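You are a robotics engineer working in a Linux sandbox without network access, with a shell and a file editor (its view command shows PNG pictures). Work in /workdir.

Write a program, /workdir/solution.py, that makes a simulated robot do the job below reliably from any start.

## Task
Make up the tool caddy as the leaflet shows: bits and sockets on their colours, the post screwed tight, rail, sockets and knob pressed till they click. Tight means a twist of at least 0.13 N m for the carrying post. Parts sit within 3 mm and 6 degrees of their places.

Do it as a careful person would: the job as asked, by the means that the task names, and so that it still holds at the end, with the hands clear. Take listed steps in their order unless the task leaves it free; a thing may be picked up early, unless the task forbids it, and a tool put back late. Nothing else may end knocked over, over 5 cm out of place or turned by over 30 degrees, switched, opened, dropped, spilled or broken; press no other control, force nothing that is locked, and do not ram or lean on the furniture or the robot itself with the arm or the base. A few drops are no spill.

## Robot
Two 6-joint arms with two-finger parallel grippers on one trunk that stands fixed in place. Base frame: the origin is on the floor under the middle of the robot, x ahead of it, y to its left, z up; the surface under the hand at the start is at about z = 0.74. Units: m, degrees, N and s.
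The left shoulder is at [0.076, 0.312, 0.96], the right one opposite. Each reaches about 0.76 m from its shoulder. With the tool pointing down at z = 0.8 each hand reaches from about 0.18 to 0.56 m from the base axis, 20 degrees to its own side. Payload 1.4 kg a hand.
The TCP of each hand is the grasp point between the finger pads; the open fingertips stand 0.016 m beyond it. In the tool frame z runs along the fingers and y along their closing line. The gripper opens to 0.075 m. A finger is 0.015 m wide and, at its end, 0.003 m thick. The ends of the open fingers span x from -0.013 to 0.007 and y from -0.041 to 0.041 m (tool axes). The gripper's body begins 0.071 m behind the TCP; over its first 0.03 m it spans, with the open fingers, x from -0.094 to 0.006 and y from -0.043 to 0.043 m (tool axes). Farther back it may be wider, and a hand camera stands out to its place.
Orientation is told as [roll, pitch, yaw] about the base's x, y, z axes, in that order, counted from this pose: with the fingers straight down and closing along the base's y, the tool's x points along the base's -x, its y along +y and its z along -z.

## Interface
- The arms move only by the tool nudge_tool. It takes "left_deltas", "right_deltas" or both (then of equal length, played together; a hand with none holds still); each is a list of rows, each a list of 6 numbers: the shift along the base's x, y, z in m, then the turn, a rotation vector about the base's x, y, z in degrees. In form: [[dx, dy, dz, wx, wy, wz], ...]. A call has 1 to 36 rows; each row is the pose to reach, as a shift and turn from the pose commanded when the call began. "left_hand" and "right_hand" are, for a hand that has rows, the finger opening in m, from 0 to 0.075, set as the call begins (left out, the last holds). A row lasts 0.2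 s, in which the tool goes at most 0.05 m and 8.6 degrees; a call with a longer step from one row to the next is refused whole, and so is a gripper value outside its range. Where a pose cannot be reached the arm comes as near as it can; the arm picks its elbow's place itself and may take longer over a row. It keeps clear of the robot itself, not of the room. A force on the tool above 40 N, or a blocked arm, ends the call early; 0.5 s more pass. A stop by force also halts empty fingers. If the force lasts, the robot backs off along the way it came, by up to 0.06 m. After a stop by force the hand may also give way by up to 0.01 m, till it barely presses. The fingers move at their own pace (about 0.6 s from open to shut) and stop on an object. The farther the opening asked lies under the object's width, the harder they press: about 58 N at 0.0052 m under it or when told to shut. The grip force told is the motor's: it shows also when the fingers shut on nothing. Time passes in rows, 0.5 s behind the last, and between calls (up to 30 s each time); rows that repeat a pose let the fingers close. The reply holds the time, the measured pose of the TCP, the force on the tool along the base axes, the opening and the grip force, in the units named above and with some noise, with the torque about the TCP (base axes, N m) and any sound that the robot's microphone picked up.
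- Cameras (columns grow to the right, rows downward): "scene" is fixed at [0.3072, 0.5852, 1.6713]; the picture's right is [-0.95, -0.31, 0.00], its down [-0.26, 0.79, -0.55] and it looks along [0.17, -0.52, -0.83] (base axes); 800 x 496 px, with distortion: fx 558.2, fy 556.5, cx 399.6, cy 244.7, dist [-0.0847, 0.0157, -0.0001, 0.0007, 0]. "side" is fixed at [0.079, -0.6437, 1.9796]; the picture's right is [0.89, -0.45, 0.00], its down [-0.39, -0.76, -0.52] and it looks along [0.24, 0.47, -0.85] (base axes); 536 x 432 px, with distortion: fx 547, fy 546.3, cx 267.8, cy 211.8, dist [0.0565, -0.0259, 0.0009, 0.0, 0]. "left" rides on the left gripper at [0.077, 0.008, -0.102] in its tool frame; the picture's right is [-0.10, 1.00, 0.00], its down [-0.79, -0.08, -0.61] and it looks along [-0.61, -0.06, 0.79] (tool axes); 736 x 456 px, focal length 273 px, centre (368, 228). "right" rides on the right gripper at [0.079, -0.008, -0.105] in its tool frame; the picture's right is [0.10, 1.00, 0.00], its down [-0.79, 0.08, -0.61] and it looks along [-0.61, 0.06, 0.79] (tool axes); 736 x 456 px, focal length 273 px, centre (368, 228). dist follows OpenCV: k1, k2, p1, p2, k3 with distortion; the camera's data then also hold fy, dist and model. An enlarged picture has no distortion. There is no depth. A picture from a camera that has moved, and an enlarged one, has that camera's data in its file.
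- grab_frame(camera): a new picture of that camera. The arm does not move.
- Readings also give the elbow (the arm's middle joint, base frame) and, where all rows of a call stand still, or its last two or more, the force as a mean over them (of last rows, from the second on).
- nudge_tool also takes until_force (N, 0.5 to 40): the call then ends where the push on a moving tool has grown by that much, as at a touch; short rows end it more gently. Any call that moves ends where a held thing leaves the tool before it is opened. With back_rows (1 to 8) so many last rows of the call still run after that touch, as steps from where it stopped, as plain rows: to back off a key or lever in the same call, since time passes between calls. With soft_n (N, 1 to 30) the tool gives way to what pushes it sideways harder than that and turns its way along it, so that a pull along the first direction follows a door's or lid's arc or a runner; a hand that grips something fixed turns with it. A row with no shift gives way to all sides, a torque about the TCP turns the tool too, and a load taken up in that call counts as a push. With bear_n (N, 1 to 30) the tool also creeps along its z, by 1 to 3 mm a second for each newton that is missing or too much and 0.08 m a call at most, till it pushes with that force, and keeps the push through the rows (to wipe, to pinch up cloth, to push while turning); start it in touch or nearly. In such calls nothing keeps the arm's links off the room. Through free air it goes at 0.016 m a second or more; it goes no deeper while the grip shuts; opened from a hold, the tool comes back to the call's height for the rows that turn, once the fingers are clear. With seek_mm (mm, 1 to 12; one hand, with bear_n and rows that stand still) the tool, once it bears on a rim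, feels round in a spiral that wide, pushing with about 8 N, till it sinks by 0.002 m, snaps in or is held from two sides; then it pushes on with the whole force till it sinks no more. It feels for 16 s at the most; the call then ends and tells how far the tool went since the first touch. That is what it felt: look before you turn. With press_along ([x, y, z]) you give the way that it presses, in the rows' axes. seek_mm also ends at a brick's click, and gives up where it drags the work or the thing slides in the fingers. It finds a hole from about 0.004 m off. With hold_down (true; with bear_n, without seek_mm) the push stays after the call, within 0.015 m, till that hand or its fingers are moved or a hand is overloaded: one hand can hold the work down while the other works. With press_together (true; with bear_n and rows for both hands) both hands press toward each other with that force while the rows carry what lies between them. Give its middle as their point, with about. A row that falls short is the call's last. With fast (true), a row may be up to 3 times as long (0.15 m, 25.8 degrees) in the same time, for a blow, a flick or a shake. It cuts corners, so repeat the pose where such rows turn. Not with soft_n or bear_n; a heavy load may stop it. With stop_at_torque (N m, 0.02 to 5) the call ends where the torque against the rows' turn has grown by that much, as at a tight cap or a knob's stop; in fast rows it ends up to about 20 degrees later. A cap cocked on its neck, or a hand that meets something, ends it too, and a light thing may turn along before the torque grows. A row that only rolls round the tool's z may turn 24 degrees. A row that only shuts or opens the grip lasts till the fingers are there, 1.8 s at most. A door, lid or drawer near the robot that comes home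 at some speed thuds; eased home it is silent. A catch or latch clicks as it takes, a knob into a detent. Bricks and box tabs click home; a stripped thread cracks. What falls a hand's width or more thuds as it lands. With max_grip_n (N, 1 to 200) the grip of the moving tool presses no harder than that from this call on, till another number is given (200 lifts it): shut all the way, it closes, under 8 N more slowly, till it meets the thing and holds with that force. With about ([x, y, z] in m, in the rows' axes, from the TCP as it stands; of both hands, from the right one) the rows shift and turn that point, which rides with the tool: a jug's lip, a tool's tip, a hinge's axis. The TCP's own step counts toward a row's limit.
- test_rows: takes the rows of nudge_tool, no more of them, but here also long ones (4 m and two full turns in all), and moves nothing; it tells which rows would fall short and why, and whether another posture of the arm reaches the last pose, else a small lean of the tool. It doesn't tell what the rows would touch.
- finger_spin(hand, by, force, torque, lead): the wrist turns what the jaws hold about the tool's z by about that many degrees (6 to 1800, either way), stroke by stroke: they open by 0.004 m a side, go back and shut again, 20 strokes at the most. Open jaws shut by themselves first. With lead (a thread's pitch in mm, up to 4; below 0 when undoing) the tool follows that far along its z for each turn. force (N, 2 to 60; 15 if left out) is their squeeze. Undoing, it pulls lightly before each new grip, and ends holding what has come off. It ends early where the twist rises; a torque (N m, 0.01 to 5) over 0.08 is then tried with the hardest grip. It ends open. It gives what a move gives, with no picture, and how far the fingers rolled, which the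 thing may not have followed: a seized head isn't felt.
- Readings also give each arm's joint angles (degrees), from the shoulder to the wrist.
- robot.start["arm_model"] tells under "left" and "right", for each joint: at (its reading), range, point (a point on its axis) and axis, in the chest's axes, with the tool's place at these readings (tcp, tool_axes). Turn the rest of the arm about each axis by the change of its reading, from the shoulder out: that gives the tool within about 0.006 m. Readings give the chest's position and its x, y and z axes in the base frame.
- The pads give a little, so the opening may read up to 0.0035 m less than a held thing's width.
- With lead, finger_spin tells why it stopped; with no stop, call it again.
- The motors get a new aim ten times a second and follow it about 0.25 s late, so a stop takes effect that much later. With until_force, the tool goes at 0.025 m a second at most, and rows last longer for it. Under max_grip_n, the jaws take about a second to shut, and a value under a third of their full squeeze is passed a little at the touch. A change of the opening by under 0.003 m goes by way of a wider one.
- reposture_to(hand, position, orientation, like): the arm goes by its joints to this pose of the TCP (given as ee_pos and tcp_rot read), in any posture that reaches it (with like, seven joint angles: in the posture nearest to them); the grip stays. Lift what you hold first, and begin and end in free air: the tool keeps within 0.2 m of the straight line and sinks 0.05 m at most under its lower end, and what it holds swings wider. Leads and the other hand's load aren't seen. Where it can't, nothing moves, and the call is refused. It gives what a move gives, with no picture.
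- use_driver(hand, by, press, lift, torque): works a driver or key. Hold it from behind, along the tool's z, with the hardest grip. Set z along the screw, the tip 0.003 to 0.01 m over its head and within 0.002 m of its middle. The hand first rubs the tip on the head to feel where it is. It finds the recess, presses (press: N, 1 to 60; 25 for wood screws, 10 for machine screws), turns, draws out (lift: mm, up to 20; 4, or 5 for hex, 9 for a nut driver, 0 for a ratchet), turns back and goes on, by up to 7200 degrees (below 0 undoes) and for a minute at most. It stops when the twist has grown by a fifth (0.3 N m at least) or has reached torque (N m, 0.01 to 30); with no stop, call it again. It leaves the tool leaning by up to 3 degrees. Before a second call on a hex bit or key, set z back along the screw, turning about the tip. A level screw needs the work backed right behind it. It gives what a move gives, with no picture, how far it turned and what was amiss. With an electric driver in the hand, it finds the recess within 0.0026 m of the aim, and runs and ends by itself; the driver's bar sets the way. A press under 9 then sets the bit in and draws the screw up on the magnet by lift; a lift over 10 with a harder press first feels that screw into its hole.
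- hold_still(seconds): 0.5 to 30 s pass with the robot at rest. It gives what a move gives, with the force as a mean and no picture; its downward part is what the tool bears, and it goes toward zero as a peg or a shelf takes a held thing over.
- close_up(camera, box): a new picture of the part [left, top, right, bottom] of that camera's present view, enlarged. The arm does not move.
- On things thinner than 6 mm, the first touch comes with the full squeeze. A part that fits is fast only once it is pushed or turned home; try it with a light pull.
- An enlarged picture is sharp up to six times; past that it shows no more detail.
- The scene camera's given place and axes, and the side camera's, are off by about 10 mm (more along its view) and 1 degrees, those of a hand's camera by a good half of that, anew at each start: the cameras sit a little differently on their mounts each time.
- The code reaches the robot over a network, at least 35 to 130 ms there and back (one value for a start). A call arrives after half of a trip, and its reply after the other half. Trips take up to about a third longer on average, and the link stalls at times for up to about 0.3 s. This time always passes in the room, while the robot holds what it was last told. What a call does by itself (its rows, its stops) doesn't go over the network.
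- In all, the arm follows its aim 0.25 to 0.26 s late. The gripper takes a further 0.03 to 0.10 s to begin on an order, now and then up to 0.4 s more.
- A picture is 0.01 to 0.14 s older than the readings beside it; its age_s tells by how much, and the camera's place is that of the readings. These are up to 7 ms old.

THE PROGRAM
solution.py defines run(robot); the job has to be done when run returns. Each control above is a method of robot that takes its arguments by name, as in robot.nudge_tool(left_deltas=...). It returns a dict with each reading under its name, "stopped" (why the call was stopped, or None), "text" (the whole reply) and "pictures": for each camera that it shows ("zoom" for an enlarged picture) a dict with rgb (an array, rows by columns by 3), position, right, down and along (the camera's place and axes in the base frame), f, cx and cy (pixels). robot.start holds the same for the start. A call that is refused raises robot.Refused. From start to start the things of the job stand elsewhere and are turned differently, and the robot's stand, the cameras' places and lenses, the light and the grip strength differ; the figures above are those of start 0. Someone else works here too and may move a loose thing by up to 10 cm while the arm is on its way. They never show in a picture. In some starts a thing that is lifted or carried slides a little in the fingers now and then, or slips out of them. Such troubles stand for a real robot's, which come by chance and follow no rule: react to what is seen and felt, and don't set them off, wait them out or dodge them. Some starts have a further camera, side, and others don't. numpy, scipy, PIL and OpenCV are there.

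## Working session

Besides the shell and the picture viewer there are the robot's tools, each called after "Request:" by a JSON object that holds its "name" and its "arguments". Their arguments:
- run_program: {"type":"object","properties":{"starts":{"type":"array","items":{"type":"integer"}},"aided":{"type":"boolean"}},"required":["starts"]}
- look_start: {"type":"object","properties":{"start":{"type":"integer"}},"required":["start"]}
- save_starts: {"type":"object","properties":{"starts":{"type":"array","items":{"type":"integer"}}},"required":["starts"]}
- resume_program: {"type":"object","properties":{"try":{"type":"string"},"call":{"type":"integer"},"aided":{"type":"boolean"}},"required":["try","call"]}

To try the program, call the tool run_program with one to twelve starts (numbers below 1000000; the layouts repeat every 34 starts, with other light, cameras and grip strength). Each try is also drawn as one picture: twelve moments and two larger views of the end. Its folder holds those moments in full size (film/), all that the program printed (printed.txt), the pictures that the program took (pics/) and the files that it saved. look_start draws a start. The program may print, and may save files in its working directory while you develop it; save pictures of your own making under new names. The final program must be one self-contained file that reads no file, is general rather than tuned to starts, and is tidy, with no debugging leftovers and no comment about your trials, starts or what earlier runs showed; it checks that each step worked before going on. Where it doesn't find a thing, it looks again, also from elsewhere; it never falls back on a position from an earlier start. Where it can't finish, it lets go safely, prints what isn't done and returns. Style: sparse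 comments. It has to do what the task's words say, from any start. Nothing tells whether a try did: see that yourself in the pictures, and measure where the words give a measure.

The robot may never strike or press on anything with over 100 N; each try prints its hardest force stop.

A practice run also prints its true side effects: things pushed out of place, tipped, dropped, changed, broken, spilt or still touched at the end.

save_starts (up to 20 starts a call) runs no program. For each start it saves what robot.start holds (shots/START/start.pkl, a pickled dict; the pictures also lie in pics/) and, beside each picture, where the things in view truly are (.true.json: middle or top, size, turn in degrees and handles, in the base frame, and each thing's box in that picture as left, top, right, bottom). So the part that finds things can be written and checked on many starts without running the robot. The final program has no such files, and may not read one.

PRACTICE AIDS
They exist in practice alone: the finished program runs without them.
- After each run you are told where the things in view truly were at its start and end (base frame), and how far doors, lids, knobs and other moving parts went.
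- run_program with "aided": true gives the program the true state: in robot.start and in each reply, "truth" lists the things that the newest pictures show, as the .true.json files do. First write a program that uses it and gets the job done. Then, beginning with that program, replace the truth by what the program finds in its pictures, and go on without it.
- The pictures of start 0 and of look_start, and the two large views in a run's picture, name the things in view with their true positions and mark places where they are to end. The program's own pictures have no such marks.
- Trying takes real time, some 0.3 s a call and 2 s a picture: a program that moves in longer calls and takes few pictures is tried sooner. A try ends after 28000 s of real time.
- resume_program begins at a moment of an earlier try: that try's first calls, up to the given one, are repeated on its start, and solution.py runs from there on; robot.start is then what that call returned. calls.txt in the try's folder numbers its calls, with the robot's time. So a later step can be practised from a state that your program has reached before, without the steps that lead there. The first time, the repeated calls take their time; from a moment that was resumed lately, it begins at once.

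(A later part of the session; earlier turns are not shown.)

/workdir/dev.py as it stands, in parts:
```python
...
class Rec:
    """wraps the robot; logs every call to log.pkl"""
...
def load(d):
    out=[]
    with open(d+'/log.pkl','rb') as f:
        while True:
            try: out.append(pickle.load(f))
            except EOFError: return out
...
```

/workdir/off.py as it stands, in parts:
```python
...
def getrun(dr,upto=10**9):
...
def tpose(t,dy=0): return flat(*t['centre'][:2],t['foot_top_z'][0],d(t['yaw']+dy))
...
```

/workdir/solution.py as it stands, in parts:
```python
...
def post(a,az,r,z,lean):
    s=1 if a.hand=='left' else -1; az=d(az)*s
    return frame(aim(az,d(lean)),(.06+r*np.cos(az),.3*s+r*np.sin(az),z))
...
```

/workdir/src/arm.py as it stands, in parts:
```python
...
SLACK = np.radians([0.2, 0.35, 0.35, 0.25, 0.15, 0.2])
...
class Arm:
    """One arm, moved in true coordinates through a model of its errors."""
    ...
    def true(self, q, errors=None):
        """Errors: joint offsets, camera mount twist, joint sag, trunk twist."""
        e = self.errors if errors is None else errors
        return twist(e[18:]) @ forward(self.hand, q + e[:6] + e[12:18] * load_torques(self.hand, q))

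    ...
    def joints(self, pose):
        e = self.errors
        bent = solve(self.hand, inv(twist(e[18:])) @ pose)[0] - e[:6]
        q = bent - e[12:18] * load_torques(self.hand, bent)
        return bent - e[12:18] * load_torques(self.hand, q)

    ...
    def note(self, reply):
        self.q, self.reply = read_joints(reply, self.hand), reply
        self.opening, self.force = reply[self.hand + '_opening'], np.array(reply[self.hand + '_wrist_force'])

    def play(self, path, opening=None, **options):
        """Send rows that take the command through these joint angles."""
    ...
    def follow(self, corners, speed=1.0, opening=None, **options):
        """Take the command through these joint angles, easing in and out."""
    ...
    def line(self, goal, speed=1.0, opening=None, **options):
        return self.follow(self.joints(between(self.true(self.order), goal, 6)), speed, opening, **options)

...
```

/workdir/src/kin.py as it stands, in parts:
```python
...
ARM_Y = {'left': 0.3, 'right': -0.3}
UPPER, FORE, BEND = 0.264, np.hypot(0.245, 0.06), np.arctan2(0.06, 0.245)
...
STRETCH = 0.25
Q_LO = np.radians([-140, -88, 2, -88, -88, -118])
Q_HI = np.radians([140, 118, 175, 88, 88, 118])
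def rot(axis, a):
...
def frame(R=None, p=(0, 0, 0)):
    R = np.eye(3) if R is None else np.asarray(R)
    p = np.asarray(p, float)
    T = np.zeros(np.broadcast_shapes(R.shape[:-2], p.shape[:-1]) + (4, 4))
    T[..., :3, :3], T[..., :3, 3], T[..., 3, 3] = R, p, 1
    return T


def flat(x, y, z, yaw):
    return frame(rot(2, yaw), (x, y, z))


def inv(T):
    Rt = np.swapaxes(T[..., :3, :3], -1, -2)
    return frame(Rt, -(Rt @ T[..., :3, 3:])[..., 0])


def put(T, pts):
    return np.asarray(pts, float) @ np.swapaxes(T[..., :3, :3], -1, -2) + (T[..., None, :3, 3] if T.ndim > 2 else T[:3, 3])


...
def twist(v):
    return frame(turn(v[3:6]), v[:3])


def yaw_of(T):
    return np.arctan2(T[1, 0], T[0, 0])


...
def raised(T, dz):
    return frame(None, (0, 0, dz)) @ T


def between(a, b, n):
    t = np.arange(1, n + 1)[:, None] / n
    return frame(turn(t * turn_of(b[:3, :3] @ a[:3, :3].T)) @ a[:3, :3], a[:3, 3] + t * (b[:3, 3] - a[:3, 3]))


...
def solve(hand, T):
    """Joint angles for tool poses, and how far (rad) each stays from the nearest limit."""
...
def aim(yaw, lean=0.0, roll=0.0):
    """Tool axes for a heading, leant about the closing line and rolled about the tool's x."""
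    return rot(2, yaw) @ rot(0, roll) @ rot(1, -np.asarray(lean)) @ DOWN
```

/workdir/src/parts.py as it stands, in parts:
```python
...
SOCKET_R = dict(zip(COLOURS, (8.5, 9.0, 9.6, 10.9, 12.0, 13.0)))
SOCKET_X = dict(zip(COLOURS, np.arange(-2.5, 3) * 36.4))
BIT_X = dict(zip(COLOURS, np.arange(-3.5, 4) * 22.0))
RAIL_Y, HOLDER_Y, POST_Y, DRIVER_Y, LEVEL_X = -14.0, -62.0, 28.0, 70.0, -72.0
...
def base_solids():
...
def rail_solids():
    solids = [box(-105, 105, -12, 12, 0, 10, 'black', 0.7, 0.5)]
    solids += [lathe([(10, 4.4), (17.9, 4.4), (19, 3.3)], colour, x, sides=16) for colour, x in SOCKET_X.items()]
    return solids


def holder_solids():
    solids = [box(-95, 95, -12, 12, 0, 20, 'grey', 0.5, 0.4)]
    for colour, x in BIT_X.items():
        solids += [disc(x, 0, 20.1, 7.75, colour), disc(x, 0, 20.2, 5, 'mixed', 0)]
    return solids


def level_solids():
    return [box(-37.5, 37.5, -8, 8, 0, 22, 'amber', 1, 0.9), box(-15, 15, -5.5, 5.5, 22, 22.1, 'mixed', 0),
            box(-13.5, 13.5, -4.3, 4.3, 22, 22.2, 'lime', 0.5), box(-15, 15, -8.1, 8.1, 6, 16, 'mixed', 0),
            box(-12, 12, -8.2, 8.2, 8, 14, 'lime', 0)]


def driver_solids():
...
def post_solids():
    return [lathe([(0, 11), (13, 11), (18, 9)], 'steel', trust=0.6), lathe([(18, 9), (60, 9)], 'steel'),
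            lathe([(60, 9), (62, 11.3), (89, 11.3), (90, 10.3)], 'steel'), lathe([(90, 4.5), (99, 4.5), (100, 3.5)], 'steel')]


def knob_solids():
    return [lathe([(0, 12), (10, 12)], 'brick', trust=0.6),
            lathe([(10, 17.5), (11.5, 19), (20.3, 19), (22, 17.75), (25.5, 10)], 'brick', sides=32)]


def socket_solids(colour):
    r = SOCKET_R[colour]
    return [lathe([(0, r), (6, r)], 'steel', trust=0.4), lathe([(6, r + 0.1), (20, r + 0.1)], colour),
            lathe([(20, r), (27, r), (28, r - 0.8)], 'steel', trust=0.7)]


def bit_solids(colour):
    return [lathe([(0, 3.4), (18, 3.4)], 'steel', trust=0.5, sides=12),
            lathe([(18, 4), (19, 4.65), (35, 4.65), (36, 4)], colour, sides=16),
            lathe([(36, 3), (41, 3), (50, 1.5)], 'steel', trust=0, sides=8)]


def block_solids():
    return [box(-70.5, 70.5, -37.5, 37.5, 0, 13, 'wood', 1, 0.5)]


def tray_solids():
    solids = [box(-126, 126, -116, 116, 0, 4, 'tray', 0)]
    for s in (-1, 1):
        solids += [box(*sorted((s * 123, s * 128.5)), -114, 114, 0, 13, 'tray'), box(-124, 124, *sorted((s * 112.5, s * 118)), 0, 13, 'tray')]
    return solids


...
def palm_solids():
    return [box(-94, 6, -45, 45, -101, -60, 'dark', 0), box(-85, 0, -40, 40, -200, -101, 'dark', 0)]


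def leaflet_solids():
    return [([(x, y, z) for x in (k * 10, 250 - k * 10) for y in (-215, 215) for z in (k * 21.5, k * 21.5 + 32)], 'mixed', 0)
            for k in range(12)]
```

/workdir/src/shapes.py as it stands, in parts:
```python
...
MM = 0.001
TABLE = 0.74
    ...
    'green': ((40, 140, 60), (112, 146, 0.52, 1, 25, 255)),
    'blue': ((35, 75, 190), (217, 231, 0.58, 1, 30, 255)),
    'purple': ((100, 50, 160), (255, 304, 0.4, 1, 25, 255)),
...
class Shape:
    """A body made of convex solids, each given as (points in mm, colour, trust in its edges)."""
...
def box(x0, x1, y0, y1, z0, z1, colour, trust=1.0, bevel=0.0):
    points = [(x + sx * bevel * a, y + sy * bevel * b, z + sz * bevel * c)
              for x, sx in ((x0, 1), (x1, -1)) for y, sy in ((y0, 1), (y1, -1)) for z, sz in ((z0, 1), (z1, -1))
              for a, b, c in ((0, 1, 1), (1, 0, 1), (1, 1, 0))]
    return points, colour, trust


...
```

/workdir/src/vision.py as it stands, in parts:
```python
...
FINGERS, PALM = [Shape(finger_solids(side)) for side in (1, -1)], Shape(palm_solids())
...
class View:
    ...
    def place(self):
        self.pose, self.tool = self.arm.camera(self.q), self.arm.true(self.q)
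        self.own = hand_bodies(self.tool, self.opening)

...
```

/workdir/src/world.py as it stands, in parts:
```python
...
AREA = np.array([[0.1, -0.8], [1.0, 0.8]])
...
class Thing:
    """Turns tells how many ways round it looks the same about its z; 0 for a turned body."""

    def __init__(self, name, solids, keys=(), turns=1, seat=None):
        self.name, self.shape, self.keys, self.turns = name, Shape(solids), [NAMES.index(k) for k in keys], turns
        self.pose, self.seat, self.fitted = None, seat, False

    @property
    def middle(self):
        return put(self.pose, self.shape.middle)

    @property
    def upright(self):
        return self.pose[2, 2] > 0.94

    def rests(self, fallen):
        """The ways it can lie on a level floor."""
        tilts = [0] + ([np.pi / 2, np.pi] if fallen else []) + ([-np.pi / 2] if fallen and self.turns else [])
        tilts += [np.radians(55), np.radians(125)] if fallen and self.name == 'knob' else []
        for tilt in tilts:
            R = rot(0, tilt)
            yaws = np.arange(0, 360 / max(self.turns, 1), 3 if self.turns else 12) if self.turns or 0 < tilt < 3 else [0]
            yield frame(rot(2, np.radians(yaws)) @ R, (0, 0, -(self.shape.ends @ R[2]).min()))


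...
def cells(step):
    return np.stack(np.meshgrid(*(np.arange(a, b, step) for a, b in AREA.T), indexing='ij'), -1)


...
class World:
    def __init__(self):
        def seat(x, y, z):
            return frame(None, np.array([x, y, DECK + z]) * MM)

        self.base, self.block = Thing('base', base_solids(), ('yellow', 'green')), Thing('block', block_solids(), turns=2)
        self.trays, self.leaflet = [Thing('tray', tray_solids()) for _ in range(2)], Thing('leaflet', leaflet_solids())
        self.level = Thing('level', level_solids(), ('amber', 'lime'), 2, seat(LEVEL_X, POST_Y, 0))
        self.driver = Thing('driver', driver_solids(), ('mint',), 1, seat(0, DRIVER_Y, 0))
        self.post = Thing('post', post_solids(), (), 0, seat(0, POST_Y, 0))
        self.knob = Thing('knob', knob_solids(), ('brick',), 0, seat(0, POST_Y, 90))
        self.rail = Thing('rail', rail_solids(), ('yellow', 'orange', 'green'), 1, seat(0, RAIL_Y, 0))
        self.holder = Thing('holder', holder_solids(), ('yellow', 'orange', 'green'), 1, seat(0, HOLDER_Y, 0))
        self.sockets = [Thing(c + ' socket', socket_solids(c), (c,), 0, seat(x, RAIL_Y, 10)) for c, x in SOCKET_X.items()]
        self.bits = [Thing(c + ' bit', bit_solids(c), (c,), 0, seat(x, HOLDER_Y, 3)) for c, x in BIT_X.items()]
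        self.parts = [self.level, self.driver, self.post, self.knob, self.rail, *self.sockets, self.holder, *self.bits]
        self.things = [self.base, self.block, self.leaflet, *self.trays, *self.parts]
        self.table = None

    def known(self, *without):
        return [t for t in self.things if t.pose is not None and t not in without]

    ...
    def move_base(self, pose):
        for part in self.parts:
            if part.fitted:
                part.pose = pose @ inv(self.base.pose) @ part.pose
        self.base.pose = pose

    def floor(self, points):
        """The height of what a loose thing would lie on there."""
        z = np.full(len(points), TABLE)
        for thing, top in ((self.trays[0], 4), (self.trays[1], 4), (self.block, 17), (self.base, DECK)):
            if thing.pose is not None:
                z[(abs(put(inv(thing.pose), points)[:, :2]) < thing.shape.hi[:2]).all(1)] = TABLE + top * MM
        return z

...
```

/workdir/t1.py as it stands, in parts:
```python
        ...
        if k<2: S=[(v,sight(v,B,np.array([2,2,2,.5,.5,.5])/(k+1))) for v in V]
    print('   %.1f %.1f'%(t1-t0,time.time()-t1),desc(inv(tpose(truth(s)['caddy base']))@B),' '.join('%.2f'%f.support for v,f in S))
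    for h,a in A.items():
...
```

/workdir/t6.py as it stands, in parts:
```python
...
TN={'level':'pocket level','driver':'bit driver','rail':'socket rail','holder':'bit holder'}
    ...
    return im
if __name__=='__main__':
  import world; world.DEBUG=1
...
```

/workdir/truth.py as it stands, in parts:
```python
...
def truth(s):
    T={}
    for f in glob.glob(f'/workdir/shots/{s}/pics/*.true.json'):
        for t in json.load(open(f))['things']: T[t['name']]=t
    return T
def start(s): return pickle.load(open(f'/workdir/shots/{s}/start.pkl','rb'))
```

```bash
cd /workdir && python3 - <<'E'
s=open('src/shapes.py').read()
s=s.replace("(217, 231, 0.58, 1, 30, 255)","(217, 238, 0.48, 1, 30, 255)")
open('src/shapes.py','w').write(s)
s=open('src/parts.py').read()
s=s.replace('''box(-85, 0, -40, 40, -200, -101, 'dark', 0)]''','''box(-85, 0, -40, 40, -250, -101, 'dark', 0)]


def camera_solids():
    return [box(68, 102, -24, 24, -128, -95, 'dark', 0, 5), box(0, 70, -14, 14, -128, -104, 'dark', 0)]


def across(xs, y, zs, width, heading=0):
    """Grips as (x, y, z, heading, width), from both ends."""
    return [(x, y, z, heading + flip, width) for x in xs for z in zs for flip in (0, 180)]


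def around(zs, width):
    return [(0, 0, z, 0, width) for z in zs]


BASE_GRIPS = (across((-60, -35, 35, 60), HOLDER_Y, [33.7], 31) + across((LEVEL_X - 25, LEVEL_X + 25), POST_Y, [33.7], 22.6)
              + across([35], DRIVER_Y, [35], 16) + across([-13], DRIVER_Y, [35], 43) + across((-106, 106), DRIVER_Y, [35], 3, 90))''')
open('src/parts.py','w').write(s)
s=open('src/world.py').read()
s=s.replace('''keys=(), turns=1, seat=None):''','''keys=(), turns=1, seat=None, grips=()):''').replace("self.pose, self.seat, self.fitted = None, seat, False","self.pose, self.seat, self.grips, self.fitted = None, seat, grips, False")
a=s.index("        self.base, self.block ="); b=s.index("        self.parts = [")
s=s[:a]+'''        self.base = Thing('base', base_solids(), ('yellow', 'green'), grips=BASE_GRIPS)
        self.block, self.leaflet = Thing('block', block_solids(), turns=2), Thing('leaflet', leaflet_solids())
        self.trays = [Thing('tray', tray_solids()) for _ in range(2)]
        spots = ('yellow', 'orange', 'green')
        self.level = Thing('level', level_solids(), ('amber', 'lime'), 2, seat(LEVEL_X, POST_Y, 0), across((0, -20, 20), 0, (20, 25), 16))
        self.driver = Thing('driver', driver_solids(), ('mint',), 1, seat(0, DRIVER_Y, 0), across((-45, -58), 0, [21], 35))
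        self.post = Thing('post', post_solids(), (), 0, seat(0, POST_Y, 0), around([80], 22.6))
        self.knob = Thing('knob', knob_solids(), ('brick',), 0, seat(0, POST_Y, 90), around([20], 38))
        self.rail = Thing('rail', rail_solids(), spots, 1, seat(0, RAIL_Y, 0), across((0, -30, 30, -60, 60), 0, [18.5], 24))
        self.holder = Thing('holder', holder_solids(), spots, 1, seat(0, HOLDER_Y, 0), across((0, -30, 30, -60, 60), 0, (20, 25), 24))
        self.sockets = [Thing(c + ' socket', socket_solids(c), (c,), 0, seat(x, RAIL_Y, 10), around((21, 27), 2 * SOCKET_R[c]))
                        for c, x in SOCKET_X.items()]
        self.bits = [Thing(c + ' bit', bit_solids(c), (c,), 0, seat(x, HOLDER_Y, 3), around([36], 9.3)) for c, x in BIT_X.items()]
'''+s[b:]
open('src/world.py','w').write(s)

s=open('src/arm.py').read()
s=s.replace('''    @property
    def pose(self):''','''    def room(self, poses):
        """How far the joints stay from their limits at these poses."""
        q, room = solve(self.hand, inv(twist(self.errors[18:])) @ poses)
        q = q - self.errors[:6]
        stretch = q[..., 2] - BEND - STRETCH
        return np.minimum(np.minimum(room, stretch), np.minimum(q - Q_LO, Q_HI - q).min(-1))

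    @property
    def pose(self):''')
open('src/arm.py','w').write(s)
E
cat > src/plan.py <<'E'
import cv2
import numpy as np
from scipy.spatial import ConvexHull
from kin import *
from world import *

MARGINS = (2, 4, 8, 16)
LEANS = (-15, 0, 8, 16, 23, 30, 36, 42, 47)
SKEWS = [(0, 0)] + [(s * skew, r * roll) for skew, roll in ((15, 0), (30, 0), (42, 0), (30, 12), (42, 12), (42, 22))
                    for s in (-1, 1) for r in ((-1, 1) if roll else (0,))]
NO = -1e3


def skin(solids, spacing):
    """Points all over convex solids, about so many mm apart."""
    found = []
    for points in solids:
        for a, b, c in points[ConvexHull(points).simplices]:
            n = int(max(np.linalg.norm(e) for e in (a - b, b - c, c - a)) / (spacing * MM)) + 1
            found += [(i * a + j * b + (n - i - j) * c) / n for i in range(n + 1) for j in range(n + 1 - i)]
    found = np.array(found)
    corners = np.concatenate(solids)
    found = np.concatenate([corners, found])
    return found[np.unique((found / (spacing * MM)).round(), axis=0, return_index=True)[1]]


TIPS = [skin(finger.solids[:2], 3) for finger in FINGERS]
ROOTS = [skin(finger.solids[2:], 10) for finger in FINGERS]
BODY = np.concatenate([skin(PALM.solids, 18), skin(Shape(camera_solids()).solids, 12)])


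def apart(pair, opening):
    return np.concatenate([points + (0, side * opening / 2, 0) for points, side in zip(pair, (1, -1))])


class Relief:
    """Heights over the table in mm, widened by several margins."""

    def __init__(self, things):
        height = np.zeros((np.diff(AREA, axis=0)[0] / MM).astype(int), np.uint8)
        solids = [put(thing.pose, points) for thing in things for points in thing.shape.solids]
        for points in sorted(solids, key=lambda p: p[:, 2].max()):
            corners = cv2.convexHull(((points[:, 1::-1] - AREA[0, ::-1]) / MM * 8).astype(np.int32))
            cv2.fillConvexPoly(height, corners, int(np.clip((points[:, 2].max() - TABLE) / MM + 0.5, 0, 255)), shift=3)
        self.maps, done = {}, 0.8
        for margin in MARGINS:
            size = 2 * int(round(margin - done)) + 1
            self.maps[margin] = height = cv2.dilate(height, cv2.getStructuringElement(cv2.MORPH_ELLIPSE, (size, size)))
            done = margin

    def under(self, points, margin):
        height = self.maps[margin]
        i, j = (np.clip((points[..., k] - AREA[0, k]) / MM + 0.5, 0, height.shape[k] - 1).astype(np.int32) for k in (0, 1))
        return height[i, j]

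    def gaps(self, poses, points, *margins):
        """For each margin and pose, how far (mm) the lowest of the points stays over the relief."""
        points = put(poses.astype(np.float32), points.astype(np.float32))
        height = (points[..., 2] - TABLE) / MM
        return [(height - self.under(points, margin)).min(-1) for margin in margins]


def rate(arm, poses, openings, relief):
    """How good each pose of the hand is, for reach and for clearance."""
    shape, poses, openings = poses.shape[:-2], poses.reshape(-1, 4, 4), np.broadcast_to(openings, poses.shape[:-2]).ravel()
    merit, k = np.full(len(poses), NO), np.flatnonzero(poses[:, 2, 2] < -0.6)
    room = np.minimum(arm.room(poses[k]), arm.room(raised(poses[k], 0.06)))
    k, room = k[room > 0.03], room[room > 0.03]
    tilt = np.arccos(np.minimum(-poses[k, 2, 2], 1))
    merit[k] = -2.2 * tilt ** 2 - 4 * np.maximum(0.3 - room, 0) - 0.05 * abs(arm.joints(poses[k])[:, 5])
    for opening in np.unique(openings[k]):
        j = k[openings[k] == opening]
        tight, fair, wide = (gap > 0.8 for gap in relief.gaps(poses[j], apart(TIPS, opening), 2, 4, 8))
        merit[j] += np.where(tight, -1.2 * ~fair - 0.4 * ~wide, NO)
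        j = j[tight]
        near, far = relief.gaps(poses[j], np.concatenate([apart(ROOTS, opening), BODY]), 8, 16)
        merit[j] += np.where(near > 4, -0.8 * (far < 12), NO)
    return np.maximum(merit, NO).reshape(shape)


class Holds:
    """The ways to hold a thing: poses of the hand in the thing's frame, each in several turns about its z."""

    def __init__(self, thing):
        ways = [(lean, 0) for lean in LEANS]
        if not thing.upright and not thing.turns:
            ways += [(lean, back) for lean in (40, 46, 52, 90, 128, 134, 140, 180) for back in (3, 7, 11, 13.5, 16)]
        poses, widths, costs = [], [], []
        for x, y, z, heading, width in thing.grips:
            for lean, back in ways:
                centre = np.array([x, y, thing.shape.middle[2] / MM + 2 if back and thing.name != 'post' else z - 20 * (back > 0)])
                poses.append(frame(aim(np.radians(heading), np.radians(lean)), centre * MM) @ frame(None, (0, 0, -back * MM)))
                widths.append(width * MM)
                costs.append(abs(x - thing.grips[0][0]) / 40 * (thing.seat is not None) + back / 8 + 0.3 * (z != thing.grips[0][2]))
        self.poses, self.widths, self.costs = np.array(poses), np.array(widths), np.array(costs)
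        self.spins = frame(rot(2, np.arange(thing.turns or 36) * 2 * np.pi / (thing.turns or 36)))

    def at(self, pose):
        return pose @ self.spins @ self.poses[:, None]

    def rate(self, arms, pose, play, relief):
        """Merits by arm, hold and turn, with the fingers this much wider than the thing."""
        return np.array([rate(arm, self.at(pose), self.widths[:, None] + play, relief) for arm in arms])


def footprint(thing):
    return skin(thing.shape.solids, 8)


def resting_places(world, thing, arms, relief, towards, keep_off=None):
    """Free, level places to put a thing down, handy for one arm or both."""
    xy = cells(0.02).reshape(-1, 2)
    reach = np.array([np.hypot(xy[:, 0] - 0.06, xy[:, 1] - ARM_Y[arm.hand]) for arm in arms])
    good = (xy[:, 0] > 0.235) & (abs(xy[:, 1]) < 0.5) & (reach.min(0) < 0.5) & world.table[::5, ::5].ravel() | False
    xy, reach = xy[good], reach[:, good]
    places = np.c_[xy, world.floor(np.c_[xy, np.full(len(xy), TABLE)])]
    unhandy = np.maximum(abs(reach - 0.38) - 0.05, 0) * 10
    detour = np.linalg.norm(xy - towards[:2], axis=1) + np.linalg.norm(xy - thing.middle[:2], axis=1)
    crowding = 0.01 * np.minimum(cv2.blur(relief.maps[16], (90, 90))[::20, ::20].ravel()[good], 30)
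    points, found = footprint(thing), []
    rests = list(thing.rests(not thing.upright and not thing.turns))[:2]
    for rest in np.concatenate([r[::max(len(r) * max(thing.turns, 1) // 12, 1)] for r in rests]):
        poses = frame(None, places - put(rest, thing.shape.middle) * (1, 1, 0)) @ rest
        spots = put(poses, points)
        free = (relief.under(spots, 16) == ((places[:, 2:] - TABLE) / MM).round()).all(1) & (places[:, 2] < TABLE + 0.01)
        free &= spots[..., 0].min(1) > 0.2
        if keep_off is not None:
            free &= (keep_off.under(spots, 16) == 0).all(1)
        for cost in (*unhandy, unhandy.max(0)):
            cost = np.where(free, cost + detour + crowding, np.inf)
            for _ in range(1 if thing.turns or len(rests) > 1 else 3):
                if np.isfinite(cost.min()):
                    found.append(poses[cost.argmin()])
                    cost[np.linalg.norm(xy - xy[cost.argmin()], axis=1) < 0.08] = np.inf
    return found


class Step:
    """One arm takes a thing with the hand at `grasp` and sets it at `target`, holding it as `hold`."""

    def __init__(self, merit, arm, grasp, opening, hold, width, target, final):
        self.merit, self.arm, self.grasp, self.opening = merit, arm, grasp, opening
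        self.hold, self.width, self.target, self.final = hold, width, target, final


def pick_options(thing, holds, arms, relief, bare, rough):
    """By arm and hold: the best merit, the hand's pose and its opening. A rough pick turns a bar as the fingers shut."""
    poses, openings, costs = [holds.at(thing.pose)], [holds.widths + 0.016], [0]
    for skew, roll in np.radians(SKEWS[1:]) if rough else [(0, 0)]:
        turned = poses[0].copy()
        turned[..., :3, :3] = rot(2, skew) @ turned[..., :3, :3] @ rot(0, roll)
        opening = holds.widths + (0.008 if not rough else 0.018 + 0.05 * abs(skew))
        turned[..., 2, 3] += abs(np.sin(roll)) * 0.022
        poses.append(turned), openings.append(np.minimum(opening, 0.075)), costs.append(0.3 + 3 * abs(skew) + 5 * abs(roll))
    poses, openings = np.stack(poses, 1), np.stack(openings, 1)
    merit = np.array([rate(arm, poses, openings[..., None], relief) for arm in arms]) - np.array(costs)[:, None]
    if rough:
        k = np.nonzero(merit.max(0) > NO / 2)
        held = poses[k] @ inv(holds.poses[k[0]])
        held = np.array([flat(*pose[:2, 3], thing.pose[2, 3], yaw_of(pose)) for pose in held]).reshape(-1, 4, 4)
        merit[(slice(None), *k)] -= 4 * (bare.gaps(held, footprint(thing), 4)[0] < -3) * (k[1] > 0)
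    merit = merit.reshape(len(arms), len(poses), -1)
    best, index = merit.argmax(-1), np.arange(len(poses))
    return merit.max(-1), poses.reshape(len(poses), -1, 4, 4)[index, best], openings[index, best // len(holds.spins)]


def plan_step(world, thing, arms, keep_off=None):
    """The first step on the best way to bring a part to its seat, or with keep_off just out of the way."""
    relief, bare = Relief(world.known()), Relief(world.known(thing))
    holds, seat = Holds(thing), world.base.pose @ thing.seat
    starts = [pick_options(thing, holds, arms, relief, bare, False)]
    ends = holds.rate(arms, seat, 0.005, bare) - holds.costs[:, None] if keep_off is None else None
    if thing is world.post and keep_off is None:
        ends = np.where(holds.poses[:, None, 2, 2] < -0.9999, ends + spinning(arms, holds.at(seat)), NO)

    def step(merit, start, place, pose, final):
        total = start[0] + place.max(-1)
        a, h = np.unravel_index(total.argmax(), total.shape)
        target = pose @ holds.spins[place[a, h].argmax()]
        return Step(merit + total[a, h], arms[a], start[1][a, h], start[2][a, h], holds.poses[h], holds.widths[h], target, final)

    steps = [step(0, starts[0], ends, seat, True)] if keep_off is None else []
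    if not steps or steps[0].merit < -3.5:
        if thing.turns and starts[0][0].max() < -2.5:
            starts.append(pick_options(thing, holds, arms, relief, bare, True))
        places = resting_places(world, thing, arms, bare, seat[:3, 3], keep_off)
        merits = np.array([holds.rate(arms, pose, 0.016, bare) - holds.costs[:, None] for pose in places])
        worth = np.zeros(len(places))
        if keep_off is None and places:
            best = merits.max(-1)
            worth = (best + ends.max(-1)).max((1, 2))
            for _ in range(2):
                onward = (best + worth[:, None, None]).max(0) - 2.5
                worth = np.maximum(worth, (best + onward).max((1, 2)))
        steps += [step(w - 2.5, start, merit, pose, False) for start in starts for w, merit, pose in zip(worth, merits, places)]
    best = max(steps, key=lambda s: s.merit, default=None)
    return best if best and best.merit > NO / 2 else None


def spinning(arms, poses):
    """No merit where the wrist could not turn a quarter both ways from the pose."""
    room = np.array([np.min([arm.room(poses @ frame(rot(2, a))) for a in np.radians((-50, -25, 0, 25, 50))], 0) for arm in arms])
    return np.where(room > 0.03, -4 * np.maximum(0.3 - room, 0), NO)


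def plan_drag(world, arms):
    """Where to draw the base so that all its seats are in easy reach: (step, parts in the way)."""
    base = world.base
    shifts = np.array([(x, y, 0) for x in np.arange(-0.22, 0.06, 0.01) for y in np.arange(-0.12, 0.125, 0.01)]).round(3)
    poses = frame(None, shifts) @ base.pose

    def reach(points):
        return np.array([np.hypot(points[..., 0] - 0.06, points[..., 1] - ARM_Y[arm.hand]) for arm in arms])

    stud = reach(put(poses, world.post.seat[None, :3, 3])[:, 0]).min(0)
    cost = 6 * np.linalg.norm(shifts, axis=1) + 100 * np.maximum(stud - 0.462, 0) + 2 * shifts.any(1)
    for part in world.parts:
        far = reach(put(poses, part.seat[None, :3, 3])[:, 0])
        if part in world.bits and part.pose is not None:
            far = np.maximum(far, reach(part.middle)[:, None])
        cost += 60 * np.maximum(far.min(0) - 0.56, 0) ** 2 / 0.1
    rim = skin([np.array([(x, y, z) for x in (-0.125, 0.125) for y in (-0.098, 0.098) for z in (0, MM)])], 8)
    cost += 100 * (put(poses, rim)[..., 0].min(1) < 0.215)
    fixed, whole = Relief(world.known(base, *world.parts)), Relief(world.known(base))
    holds, options = Holds(base), []
    first = holds.rate(arms, base.pose, 0.012, Relief(world.known())).max(-1)
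    loose = [part for part in world.known() if part in world.parts and not part.fitted]
    for k in np.argsort(cost)[:150]:
        if not shifts[k].any():
            options.append((cost[k], k, []))
            continue
        swept = put(between(base.pose, poses[k], 12), rim)
        if fixed.under(swept, 2).any():
            continue
        cost[k] += 3 * fixed.under(swept, 8).any(1).mean()
        local = [put(inv(base.pose), put(part.pose, footprint(part)))[:, :2] for part in loose] if not options else local
        way = put(inv(base.pose), poses[k, :3, 3])[:2] * np.linspace(0, 1, 12)[:, None, None]
        near = [(abs(p - way) - (0.125, 0.098)).max(-1).min(1) for p in local]
        blocking = [part for part, gap in zip(loose, near) if gap.min() < min(0.012, gap[0] - 0.002)]
        options.append((cost[k] + 1.5 * len(blocking), k, blocking))
    for _, k, blocking in sorted(options, key=lambda o: o[0])[:10]:
        if not shifts[k].any():
            return None, []
        total = first + np.array([np.where(arm.room(holds.at(poses[k])[:, 0]) > 0.05, 0, NO) for arm in arms])
        total -= 8 * abs(np.cross(put(base.pose, holds.poses[:, :3, 3]) - base.pose[:3, 3], shifts[k])[:, 2]) / np.linalg.norm(shifts[k])
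        a, h = np.unravel_index(total.argmax(), total.shape)
        if total[a, h] > NO / 2:
            return Step(total[a, h], arms[a], base.pose @ holds.poses[h], holds.widths[h] + 0.012, holds.poses[h], holds.widths[h],
                        poses[k], False), blocking
    return None, []
E
cat > t7.py <<'E'
# planner dry run over all layouts from the truth
from off import *
from plan import *
from t6 import TN
import pickle
A,V=getrun('runs/010_start1',0); arms=list(A.values())
def build(s):
    W=World(); T=truth(s); rng=np.random.default_rng(s); W.table=np.ones(cells(.004).shape[:2],bool)
    W.base.pose=tpose(T['caddy base'])
    for t in W.parts:
        n=TN.get(t.name,t.name.replace(' ',' ringed '))
        if n in T: t.pose=tpose(T[n],90*(t.name=='driver'))
    c=np.mean([b.pose[:3,3] for b in W.bits if b.pose is not None],0); W.block.pose=flat(c[0],c[1],.744,np.pi/2)
    W.trays[0].pose=flat(c[0]+.063,c[1]-.01,.74,0); W.trays[1].pose=flat(c[0]+.063,c[1]-.568,.74,0)
    W.post.pose=flat(c[0]+.135,c[1]-.535,.744,0)
    W.leaflet.pose=flat(max([.73]+[put(t.pose,t.shape.corners())[:,0].max()+.01 for t in W.known() if abs(t.middle[1]-c[1]+.29)<.21]),c[1]-.29,.74,0)
    for t in W.parts:
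        while t.pose is None:
            p=np.r_[rng.uniform(.33,.72),rng.uniform(-.55,0),0]; R=Relief(W.known()); p[2]=W.floor(p[None])[0]
            if p[2]<.75 and np.hypot(p[0]-.06,p[1]+.3)<.66 and (R.under(p+footprint(t),8)==round((p[2]-.74)*1e3)).all(): t.pose=frame(None,p)
    return W
def lean(T): return np.degrees(np.arccos(min(1,-T[2,2])))
def say(st): return '%s%.1f/%d%s'%(st.arm.hand[0],st.merit,lean(st.grasp),'' if st.final else '>')
if __name__=='__main__':
  for s in map(int,sys.argv[1:]):
    t0=time.time(); W=build(s); st,bl=plan_drag(W,arms); o='%d base %.2f %.2f %d'%(s,*W.base.pose[:2,3],np.degrees(yaw_of(W.base.pose)))
    if st:
        o+=' -> %.2f %.2f %s %s'%(*st.target[:2,3],say(st),[b.name for b in bl])
        for b in bl:
            off=Relief([type('T',(),dict(pose=p,shape=W.base.shape)) for p in between(W.base.pose,st.target,4)])
            s2=plan_step(W,b,arms,off); o+=' '+(say(s2) if s2 else 'NONE')
            if s2: b.pose=s2.target
        W.move_base(st.target)
    o+=' |'
    for t in W.parts:
        o+=' '+t.name[:3]+':'
        if t is W.post and '-v' in sys.argv: pass
        for k in range(4):
            st=plan_step(W,t,arms)
            if st is None: o+='NONE'; break
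            o+=say(st); t.pose=st.target
            if st.final: break
        t.pose=W.base.pose@t.seat; t.fitted=True
    print(o,'%.0fs'%(time.time()-t0),flush=True)
E
OMP_NUM_THREADS=1 python3 t7.py 0 1 2 3
```

```text
0 base 0.48 0.03 -95 -> 0.41 0.05 l-0.6/0> [] | lev:l-9.3/43>l-0.8/7 dri:r-3.5/0>l-0.9/0 pos:r-4.9/22>l-1.7/0 kno:r-1.5/22 rai:r-6.3/7>l-2.5/14 red:r-2.3/29 ora:r-4.1/47 yel:r-1.1/0 gre:r-5.3/47 blu:r-3.2/42 pur:r-2.4/29 hol:l-0.9/0 red:l-0.8/0 ora:l-1.2/14 yel:l-1.2/14 gre:l-1.2/14 blu:l-1.2/14 pur:l-1.3/14 whi:l-1.6/14 bla:l-1.6/0 11s
1 base 0.47 -0.08 92 -> 0.37 -0.05 r-0.5/0> [] | lev:l-6.3/47 dri:r-4.3/0>r-1.3/0 pos:r-4.0/22>r-0.8/0 kno:r-0.9/0 rai:r-5.5/0>r-2.2/14 red:r-2.3/29 ora:r-3.4/36 yel:r-6.3/42>r-0.3/0 gre:r-2.7/0 blu:r-0.4/0 pur:r-0.4/0 hol:l-11.4/48>l-1.3/15 red:l-2.0/29 ora:l-2.4/14 yel:l-2.2/14 gre:l-2.1/14 blu:l-1.9/14 pur:l-1.7/0 whi:l-1.6/14 bla:l-1.6/14 12s
2 base 0.51 -0.12 -91 -> 0.42 -0.11 r-0.7/0> ['rail', 'orange socket'] r-2.6/0> r-2.8/0> | lev:l-11.4/48>l-0.7/15 dri:r-1.4/7 pos:r-4.4/22>r-1.2/0 kno:r-0.9/7 rai:r-3.4/14 red:r-4.9/47 ora:r-0.3/0 yel:NONE gre:r-4.7/14 blu:r-4.0/47 pur:r-3.8/42 hol:l-2.0/7 red:l-0.9/0 ora:l-1.7/0 yel:l-1.7/7 gre:l-2.0/15 blu:l-2.0/15 pur:l-2.4/22 whi:l-2.7/22 bla:r-3.0/36 14s
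3 base 0.51 -0.04 176 -> 0.47 -0.05 r-0.7/0> ['purple socket'] l-2.8/0> | lev:l-4.0/42 dri:r-1.8/7 pos:r-6.1/36>r-1.8/0 kno:r-1.1/15 rai:NONE red:r-2.5/14 ora:r-2.7/22 yel:r-1.7/7 gre:r-0.4/0 blu:r-2.0/14 pur:l-0.4/0 hol:l-8.6/25>l-1.6/15 red:l-2.0/29 ora:l-3.0/22 yel:l-2.7/22 gre:l-2.4/15 blu:l-2.4/15 pur:l-1.8/0 whi:l-2.2/0 bla:l-2.1/0 11s
```

```bash
cd /workdir
cat > solution.py <<'E'
import sys; sys.path.insert(0,'/workdir')
from dev import *
from arm import *
d=np.radians
def run(robot):
    R=Rec(robot); rng=np.random.default_rng(0); a=Arm(R,'right'); out=[]
    def err(G): return (a.pose[:3,3]-G[:3,3])*1e3
    for k in range(24):
        G=frame(aim(rng.uniform(-.2,1.4),rng.uniform(0,.5)),(rng.uniform(.36,.45),rng.uniform(-.2,-.05),.93)); mode=k%3
        a.follow([a.joints(raised(G,.04))],2)
        g=a.joints(G); side=np.sign(g-a.q); log=[]
        if mode==2:
            path=a.joints(between(a.true(a.order),G,3)); a.play(np.vstack([path,g+2.2*SLACK*side,g-1.6*SLACK*side,g+1.0*SLACK*side,g-.5*SLACK*side,g])); side=side*0
        else: a.line(a.true(g+SLACK*side),.4)
        log.append((a.order-g,a.q-g,err(G)))
        for i in range(4):
            e=g-a.q; s=np.sign(e)*(abs(e)>d(.04)); new=a.order+(e+SLACK*(s-side))*(s!=0); side=np.where(s!=0,s,side)
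            a.play(new[None] if mode==0 else np.linspace(a.order,new,4)[1:]); log.append((a.order-g,a.q-g,err(G)))
        R.hold_still(seconds=1); a.note(R.hold_still(seconds=.5)); log.append((a.order-g,a.q-g,err(G)))
        out.append((mode,log))
    pickle.dump(out,open('out.pkl','wb'))
E
```

```text
(no output)
```

Request:
{"name": "run_program", "arguments": {"starts": [0,1], "aided": true}}

```text
start 0: the program ran to its end; ended at 239 s after 192 calls; force stops 0; side effects: none; picture: runs/011_start0/film.png
truly, at the start (base frame, m): caddy base middle [0.485, 0.031, 0.757], turned -95.0 degrees; bit holder middle [0.539, 0.317, 0.754], turned 74.0 degrees; red ringed bit middle [0.433, 0.26, 0.769], turned -90.0 degrees; orange ringed bit middle [0.478, 0.296, 0.769], turned -90.0 degrees; yellow ringed bit middle [0.433, 0.368, 0.769], turned -90.0 degrees; green ringed bit middle [0.478, 0.332, 0.769], turned -90.0 degrees; blue ringed bit middle [0.478, 0.26, 0.769], turned -90.0 degrees; purple ringed bit middle [0.433, 0.332, 0.769], turned -90.0 degrees; white ringed bit middle [0.478, 0.368, 0.769], turned -90.0 degrees; black ringed bit middle [0.433, 0.296, 0.769], turned -90.0 degrees; pocket level middle [0.711, 0.359, 0.751], turned 67.0 degrees; bit driver middle [0.47, -0.424, 0.753], turned -94.0 degrees; socket rail middle [0.518, -0.169, 0.753], turned 0.0 degrees; red ringed socket middle [0.466, -0.335, 0.758], turned 93.0 degrees; orange ringed socket middle [0.632, 0.002, 0.754], turned -130.0 degrees; yellow ringed socket middle [0.582, -0.345, 0.758], turned -117.0 degrees
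truly, at the end (base frame, m): caddy base middle [0.485, 0.031, 0.757], turned -95.0 degrees; bit holder middle [0.539, 0.317, 0.754], turned 74.0 degrees; red ringed bit middle [0.433, 0.26, 0.769], turned -90.0 degrees; orange ringed bit middle [0.478, 0.296, 0.769], turned -90.0 degrees; yellow ringed bit middle [0.433, 0.368, 0.769], turned -90.0 degrees; green ringed bit middle [0.478, 0.332, 0.769], turned -90.0 degrees; blue ringed bit middle [0.478, 0.26, 0.769], turned -90.0 degrees; purple ringed bit middle [0.433, 0.332, 0.769], turned -90.0 degrees; white ringed bit middle [0.478, 0.368, 0.769], turned -90.0 degrees; black ringed bit middle [0.433, 0.296, 0.769], turned -90.0 degrees; pocket level middle [0.711, 0.359, 0.751], turned 67.0 degrees; bit driver middle [0.47, -0.424, 0.753], turned -94.0 degrees; socket rail middle [0.518, -0.169, 0.753], turned 0.0 degrees; red ringed socket middle [0.466, -0.335, 0.758], turned 93.0 degrees; orange ringed socket middle [0.632, 0.002, 0.754], turned -130.0 degrees; yellow ringed socket middle [0.582, -0.345, 0.758], turned -117.0 degrees

start 1: the program ran to its end; ended at 244 s after 192 calls; force stops 0; side effects: none; picture: runs/011_start1/film.png
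truly, at the start (base frame, m): caddy base middle [0.474, -0.08, 0.757], turned 92.0 degrees; bit holder middle [0.706, 0.271, 0.75], turned -84.0 degrees; red ringed bit middle [0.433, 0.16, 0.769], turned -90.0 degrees; orange ringed bit middle [0.478, 0.196, 0.769], turned -90.0 degrees; yellow ringed bit middle [0.433, 0.268, 0.769], turned -90.0 degrees; green ringed bit middle [0.478, 0.232, 0.769], turned -90.0 degrees; blue ringed bit middle [0.478, 0.16, 0.769], turned -90.0 degrees; purple ringed bit middle [0.433, 0.232, 0.769], turned -90.0 degrees; white ringed bit middle [0.478, 0.268, 0.769], turned -90.0 degrees; black ringed bit middle [0.433, 0.196, 0.769], turned -90.0 degrees; pocket level middle [0.668, -0.013, 0.751], turned 162.0 degrees; bit driver middle [0.393, -0.396, 0.757], turned 85.0 degrees; socket rail middle [0.518, -0.269, 0.753], turned 0.0 degrees; red ringed socket middle [0.613, -0.114, 0.754], turned -127.0 degrees; orange ringed socket middle [0.603, -0.076, 0.754], turned 82.0 degrees; yellow ringed socket middle [0.672, -0.18, 0.754], turned -86.0 degrees
truly, at the end (base frame, m): caddy base middle [0.474, -0.08, 0.757], turned 92.0 degrees; bit holder middle [0.706, 0.271, 0.75], turned -84.0 degrees; red ringed bit middle [0.433, 0.16, 0.769], turned -90.0 degrees; orange ringed bit middle [0.478, 0.196, 0.769], turned -90.0 degrees; yellow ringed bit middle [0.433, 0.268, 0.769], turned -90.0 degrees; green ringed bit middle [0.478, 0.232, 0.769], turned -90.0 degrees; blue ringed bit middle [0.478, 0.16, 0.769], turned -90.0 degrees; purple ringed bit middle [0.433, 0.232, 0.769], turned -90.0 degrees; white ringed bit middle [0.478, 0.268, 0.769], turned -90.0 degrees; black ringed bit middle [0.433, 0.196, 0.769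], turned -90.0 degrees; pocket level middle [0.668, -0.013, 0.751], turned 162.0 degrees; bit driver middle [0.393, -0.396, 0.757], turned 85.0 degrees; socket rail middle [0.518, -0.269, 0.753], turned 0.0 degrees; red ringed socket middle [0.613, -0.114, 0.754], turned -127.0 degrees; orange ringed socket middle [0.603, -0.076, 0.754], turned 82.0 degrees; yellow ringed socket middle [0.672, -0.18, 0.754], turned -86.0 degrees
```

```bash
cd /workdir && cat > t5.py <<'E'
from dev import *
for s in (0,1):
    out=pickle.load(open(f'runs/011_start{s}/out.pkl','rb'))
    for m in range(3):
        E=np.array([[l[2] for l in log] for mode,log in out if mode==m]); print(s,m,'xy rms',np.sqrt((E[...,:2]**2).sum(-1).mean(0)).round(2),'z mean',E[...,2].mean(0).round(1),'z sd',E[...,2].std(0).round(1))
out=pickle.load(open(f'runs/011_start0/out.pkl','rb'))
for mode,log in out[:6]:
    print(mode)
    for o,q,e in log: print('  ',np.degrees(o).round(2),np.degrees(q).round(2),e.round(1))
E
python3 t5.py; python3 - <<'E'
import sys; sys.path.insert(0,'/workdir')
from dev import *
L=load('/workdir/runs/011_start0'); print(L[3][3]['text'])
E
```

```text
0 0 xy rms [1.46 1.46 1.28 1.46 1.85 2.04] z mean [-1.4  0.9 -0.4 -0.  -0.4 -0.6] z sd [0.9 1.6 1.4 1.1 1.5 1.7]
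0 1 xy rms [1.34 1.66 1.81 1.99 1.86 1.95] z mean [-1.2  0.5 -1.2  1.1 -0.8 -1. ] z sd [0.8 1.1 1.4 2.2 2.2 2.5]
0 2 xy rms [0.82 1.45 1.23 1.38 2.07 2.05] z mean [-1.3  0.8 -1.2  1.4 -1.2 -1.1] z sd [0.6 1.2 1.1 0.8 1.3 1.2]
1 0 xy rms [1.2  1.79 1.23 1.55 1.45 1.49] z mean [-1.1  0.6 -0.   0.6 -0.8 -0.7] z sd [0.7 1.7 1.3 1.  1.7 1.8]
1 1 xy rms [0.76 1.31 1.15 1.6  1.92 1.94] z mean [ 0.4 -1.3  0.4 -0.2  0.1  0.1] z sd [1.1 1.5 1.2 1.  1.7 1.8]
1 2 xy rms [0.68 1.62 1.66 1.51 1.19 1.2 ] z mean [-0.7  0.8 -0.9  0.9 -0.9 -1. ] z sd [0.5 1.8 1.5 1.1 1.5 1.4]
0
   [ 0.2   0.35  0.35 -0.25  0.15 -0.2 ] [ 0.25 -0.28  0.59 -0.38  0.05  0.02] [-1.6  1.  -1.1]
   [-0.45  0.63 -0.94  0.63 -0.2  -0.2 ] [-0.34  0.35 -0.53  0.48 -0.05 -0.08] [ 1.  -1.8  0.5]
   [ 0.29 -0.41  0.29 -0.35  0.15  0.28] [ 0.05 -0.01 -0.   -0.12  0.15  0.22] [0.4 0.7 0. ]
   [-0.16 -0.41  0.29  0.27 -0.29 -0.34] [-0.03 -0.3   0.52 -0.11 -0.34 -0.18] [-1.6 -1.7 -0.6]
   [-0.16  0.59 -0.93  0.38  0.35  0.24] [-0.22  0.57 -0.82  0.27  0.26  0.12] [2.7 0.4 0.4]
   [-0.16  0.59 -0.93  0.38  0.35  0.24] [-0.18  0.56 -0.83  0.26  0.23  0.03] [2.7 0.6 0.5]
1
   [ 0.2   0.35  0.35 -0.25  0.15  0.2 ] [ 0.2  -0.22  0.38 -0.16 -0.11 -0.29] [-1.7  0.5 -0.4]
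   [-0.4   0.57 -0.73  0.41  0.26  0.49] [-0.14  0.31 -0.37  0.23 -0.03  0.21] [ 1.3 -0.7 -0.4]
   [ 0.15 -0.44  0.34 -0.31  0.26 -0.12] [ 0.05 -0.06  0.35 -0.47  0.17  0.11] [-0.1  0.9 -0.9]
   [-0.31  0.32 -0.71  0.66 -0.21 -0.24] [-0.24  0.31 -0.61  0.52  0.07 -0.28] [ 1.2 -0.9  0.7]
   [ 0.34 -0.69  0.6  -0.36 -0.27  0.44] [ 0.14 -0.35  0.51 -0.31 -0.23  0.22] [-1.  -0.3 -0.1]
   [ 0.34 -0.69  0.6  -0.36 -0.27  0.44] [ 0.09 -0.31  0.54 -0.31 -0.22  0.22] [-0.9 -0.6 -0.6]
2
   [0. 0. 0. 0. 0. 0.] [ 0.13  0.03  0.14 -0.03 -0.04  0.03] [-0.8  0.6 -0.9]
   [-0.33  0.   -0.49  0.    0.    0.  ] [-0.27  0.04 -0.44  0.16 -0.04 -0.07] [ 2.  -1.5  2. ]
   [ 0.34  0.    0.65 -0.41  0.    0.27] [ 0.15 -0.03  0.71 -0.62 -0.03  0.13] [-1.2  0.6 -3. ]
   [-0.21  0.   -0.77  0.71  0.   -0.27] [-0.07  0.09 -0.61  0.46 -0.04  0.03] [ 1.2 -0.3  2.2]
   [ 0.26 -0.44  0.54 -0.25  0.   -0.27] [ 0.13 -0.03  0.32 -0.01 -0.04 -0.17] [-1.8  0.5 -1.5]
   [ 0.26 -0.44  0.54 -0.25  0.   -0.27] [ 0.13 -0.03  0.32 -0.01 -0.04 -0.17] [-1.8  0.5 -1.5]
0
   [ 0.2  -0.35  0.35 -0.25 -0.15  0.2 ] [-0.01  0.08 -0.3   0.18  0.02  0.06] [0.5 0.2 0.7]
   [ 0.2  -0.43  0.65 -0.43 -0.15 -0.26] [ 0.05 -0.2   0.83 -0.5   0.01 -0.14] [-1.6 -0.2 -2.2]
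   [-0.25  0.47 -0.89  0.57 -0.15  0.29] [-0.21  0.02 -0.48 -0.02  0.03 -0.04] [ 2.4 -0.4  1.7]
   [ 0.36  0.47  0.29  0.57 -0.15  0.33] [ 0.06  0.41 -0.26  0.39 -0.09  0.16] [-0.6 -0.2 -1.4]
   [-0.09 -0.64  0.55 -0.32  0.24 -0.23] [-0.1   0.01  0.24 -0.21  0.13 -0.15] [-0.2 -0.3 -1.2]
   [-0.09 -0.64  0.55 -0.32  0.24 -0.23] [-0.12  0.04  0.25 -0.22  0.13 -0.14] [-0.2 -0.4 -1.4]
1
   [ 0.2   0.35  0.35 -0.25  0.15 -0.2 ] [ 0.28  0.28  0.05 -0.13  0.03 -0.19] [-0.8  1.8 -1.9]
   [-0.48 -0.63 -0.4   0.38  0.15  0.39] [-0.21 -0.18 -0.14  0.05  0.14  0.12] [ 1.  -0.6  1.7]
   [ 0.13  0.24  0.44 -0.16 -0.29 -0.13] [ 0.05 -0.2   0.66 -0.34 -0.18  0.12] [-1.4 -1.  -1.8]
   [-0.31  0.44 -0.92  0.68  0.19 -0.25] [-0.25  0.09 -0.53  0.38  0.12 -0.18] [ 1.3 -0.7  1.8]
   [ 0.34 -0.35  0.31 -0.2  -0.23  0.34] [ 0.36 -0.22  0.3  -0.17 -0.37  0.02] [-1.1  0.8 -0. ]
   [ 0.34 -0.35  0.31 -0.2  -0.23  0.34] [ 0.37 -0.23  0.31 -0.16 -0.37  0.02] [-1.2  0.8 -0. ]
2
   [0. 0. 0. 0. 0. 0.] [ 0.11  0.42 -0.49  0.18 -0.07 -0.09] [ 0.7  1.  -0.9]
   [-0.31 -0.77  0.84 -0.43  0.22  0.29] [ 0.02 -0.1   0.59 -0.42 -0.06 -0.09] [-0.5 -0.3 -1.9]
   [-0.31  0.03 -0.46  0.49  0.28  0.38] [-0.09 -0.03  0.36 -0.14  0.24 -0.09] [-0.8 -0.3 -1.2]
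   [ 0.19  0.03 -0.82  0.64 -0.26  0.48] [ 0.14  0.09 -0.49  0.4  -0.05  0.41] [-0.2  0.5  1.5]
   [-0.35 -0.76  0.37 -0.27  0.1  -0.33] [-0.11 -0.47  0.34 -0.33 -0.17 -0.39] [ 0.8 -0.8  1.6]
   [-0.35 -0.76  0.37 -0.27  0.1  -0.33] [-0.12 -0.42  0.34 -0.27 -0.07 -0.39] [ 0.5 -0.7  1.4]
clock: 3.8
left_ee_pos: [0.2562, 0.4727, 1.0078]
left_tcp_rot: [0.9, -0.1, 0.2]
left_wrist_force: [0.1, 0.5, -0.3]
left_wrist_torque: [0.04, -0.03, -0.01]
left_opening: 0.075
left_grasp_force: 0.1
left_joint angles: [-35.4, 4.9, 0.0, 93.2, 81.4, 90.7, -35.2]
left_elbow: [0.0925, 0.3248, 1.222]
right_ee_pos: [0.3647, -0.1993, 0.9305]
right_tcp_rot: [0.1, -7.5, 46.5]
right_wrist_force: [-0.7, -0.2, -0.3]
right_wrist_torque: [0.0, 0.03, 0.04]
right_opening: 0.0751
right_grasp_force: 0.0
right_joint angles: [20.0, 13.9, 0.0, 99.4, 60.1, 86.6, -26.3]
right_elbow: [0.1392, -0.2692, 1.2181]
right joints allow a turn about the tool's z of: [150.0, -90.0]
chest position: [0.0001, 0.0, 0.96]
chest axes: [[1.0, 0.0, 0.0], [0.0, 1.0, 0.0], [0.0, 0.0, 1.0]]
```

```bash
cd /workdir && cat > t5.py <<'E'
from dev import *
R=[]
for s in (0,1):
  for mode,log in pickle.load(open(f'runs/011_start{s}/out.pkl','rb')):
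    for i in range(1,5): R.append([mode,s,*np.degrees(log[i][0]-log[i-1][1]),*np.degrees(log[i][1]-log[i-1][1]),*np.degrees(log[i][0]-log[i-1][0])])
R=np.array(R)
im=np.full((600,1350,3),255,np.uint8)
for j in range(6):
    ox,oy=225+450*(j%3),150+300*(j//3); cv2.line(im,(ox-200,oy),(ox+200,oy),0); cv2.line(im,(ox,oy-140),(ox,oy+140),0); cv2.line(im,(ox-140,oy+140),(ox+140,oy-140),(180,180,180))
    for t in (-1,-.5,.5,1): cv2.line(im,(int(ox+t*120),oy-4),(int(ox+t*120),oy+4),0)
    for r in R: cv2.circle(im,(int(ox+r[2+j]*120),int(oy-r[8+j]*120)),2,(0,0,255) if r[0]==0 else (255,0,0),-1)
cv2.imwrite('v/a.png',im)
for s in (0,1):
  for m in range(3):
    Q=np.degrees([log[0][1]-log[0][0] for mode,log in pickle.load(open(f'runs/011_start{s}/out.pkl','rb')) if mode==m]); print(s,m,Q.mean(0).round(2),Q.std(0).round(2))
E
python3 t5.py
```

```text
0 0 [ 0.02 -0.23  0.05 -0.09 -0.06  0.09] [0.13 0.38 0.35 0.27 0.13 0.17]
0 1 [ 0.1  -0.26 -0.09  0.04 -0.15 -0.24] [0.2  0.26 0.13 0.11 0.25 0.28]
0 2 [ 0.05  0.13  0.11 -0.13 -0.11  0.01] [0.07 0.13 0.28 0.18 0.05 0.09]
1 0 [-0.09 -0.04 -0.3   0.16  0.08 -0.09] [0.1  0.46 0.35 0.22 0.2  0.2 ]
1 1 [-0.17  0.03 -0.47  0.34  0.13  0.06] [0.1  0.27 0.21 0.22 0.19 0.25]
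1 2 [-0.05  0.11 -0.02  0.08  0.07  0.05] [0.07 0.11 0.21 0.21 0.09 0.07]
```

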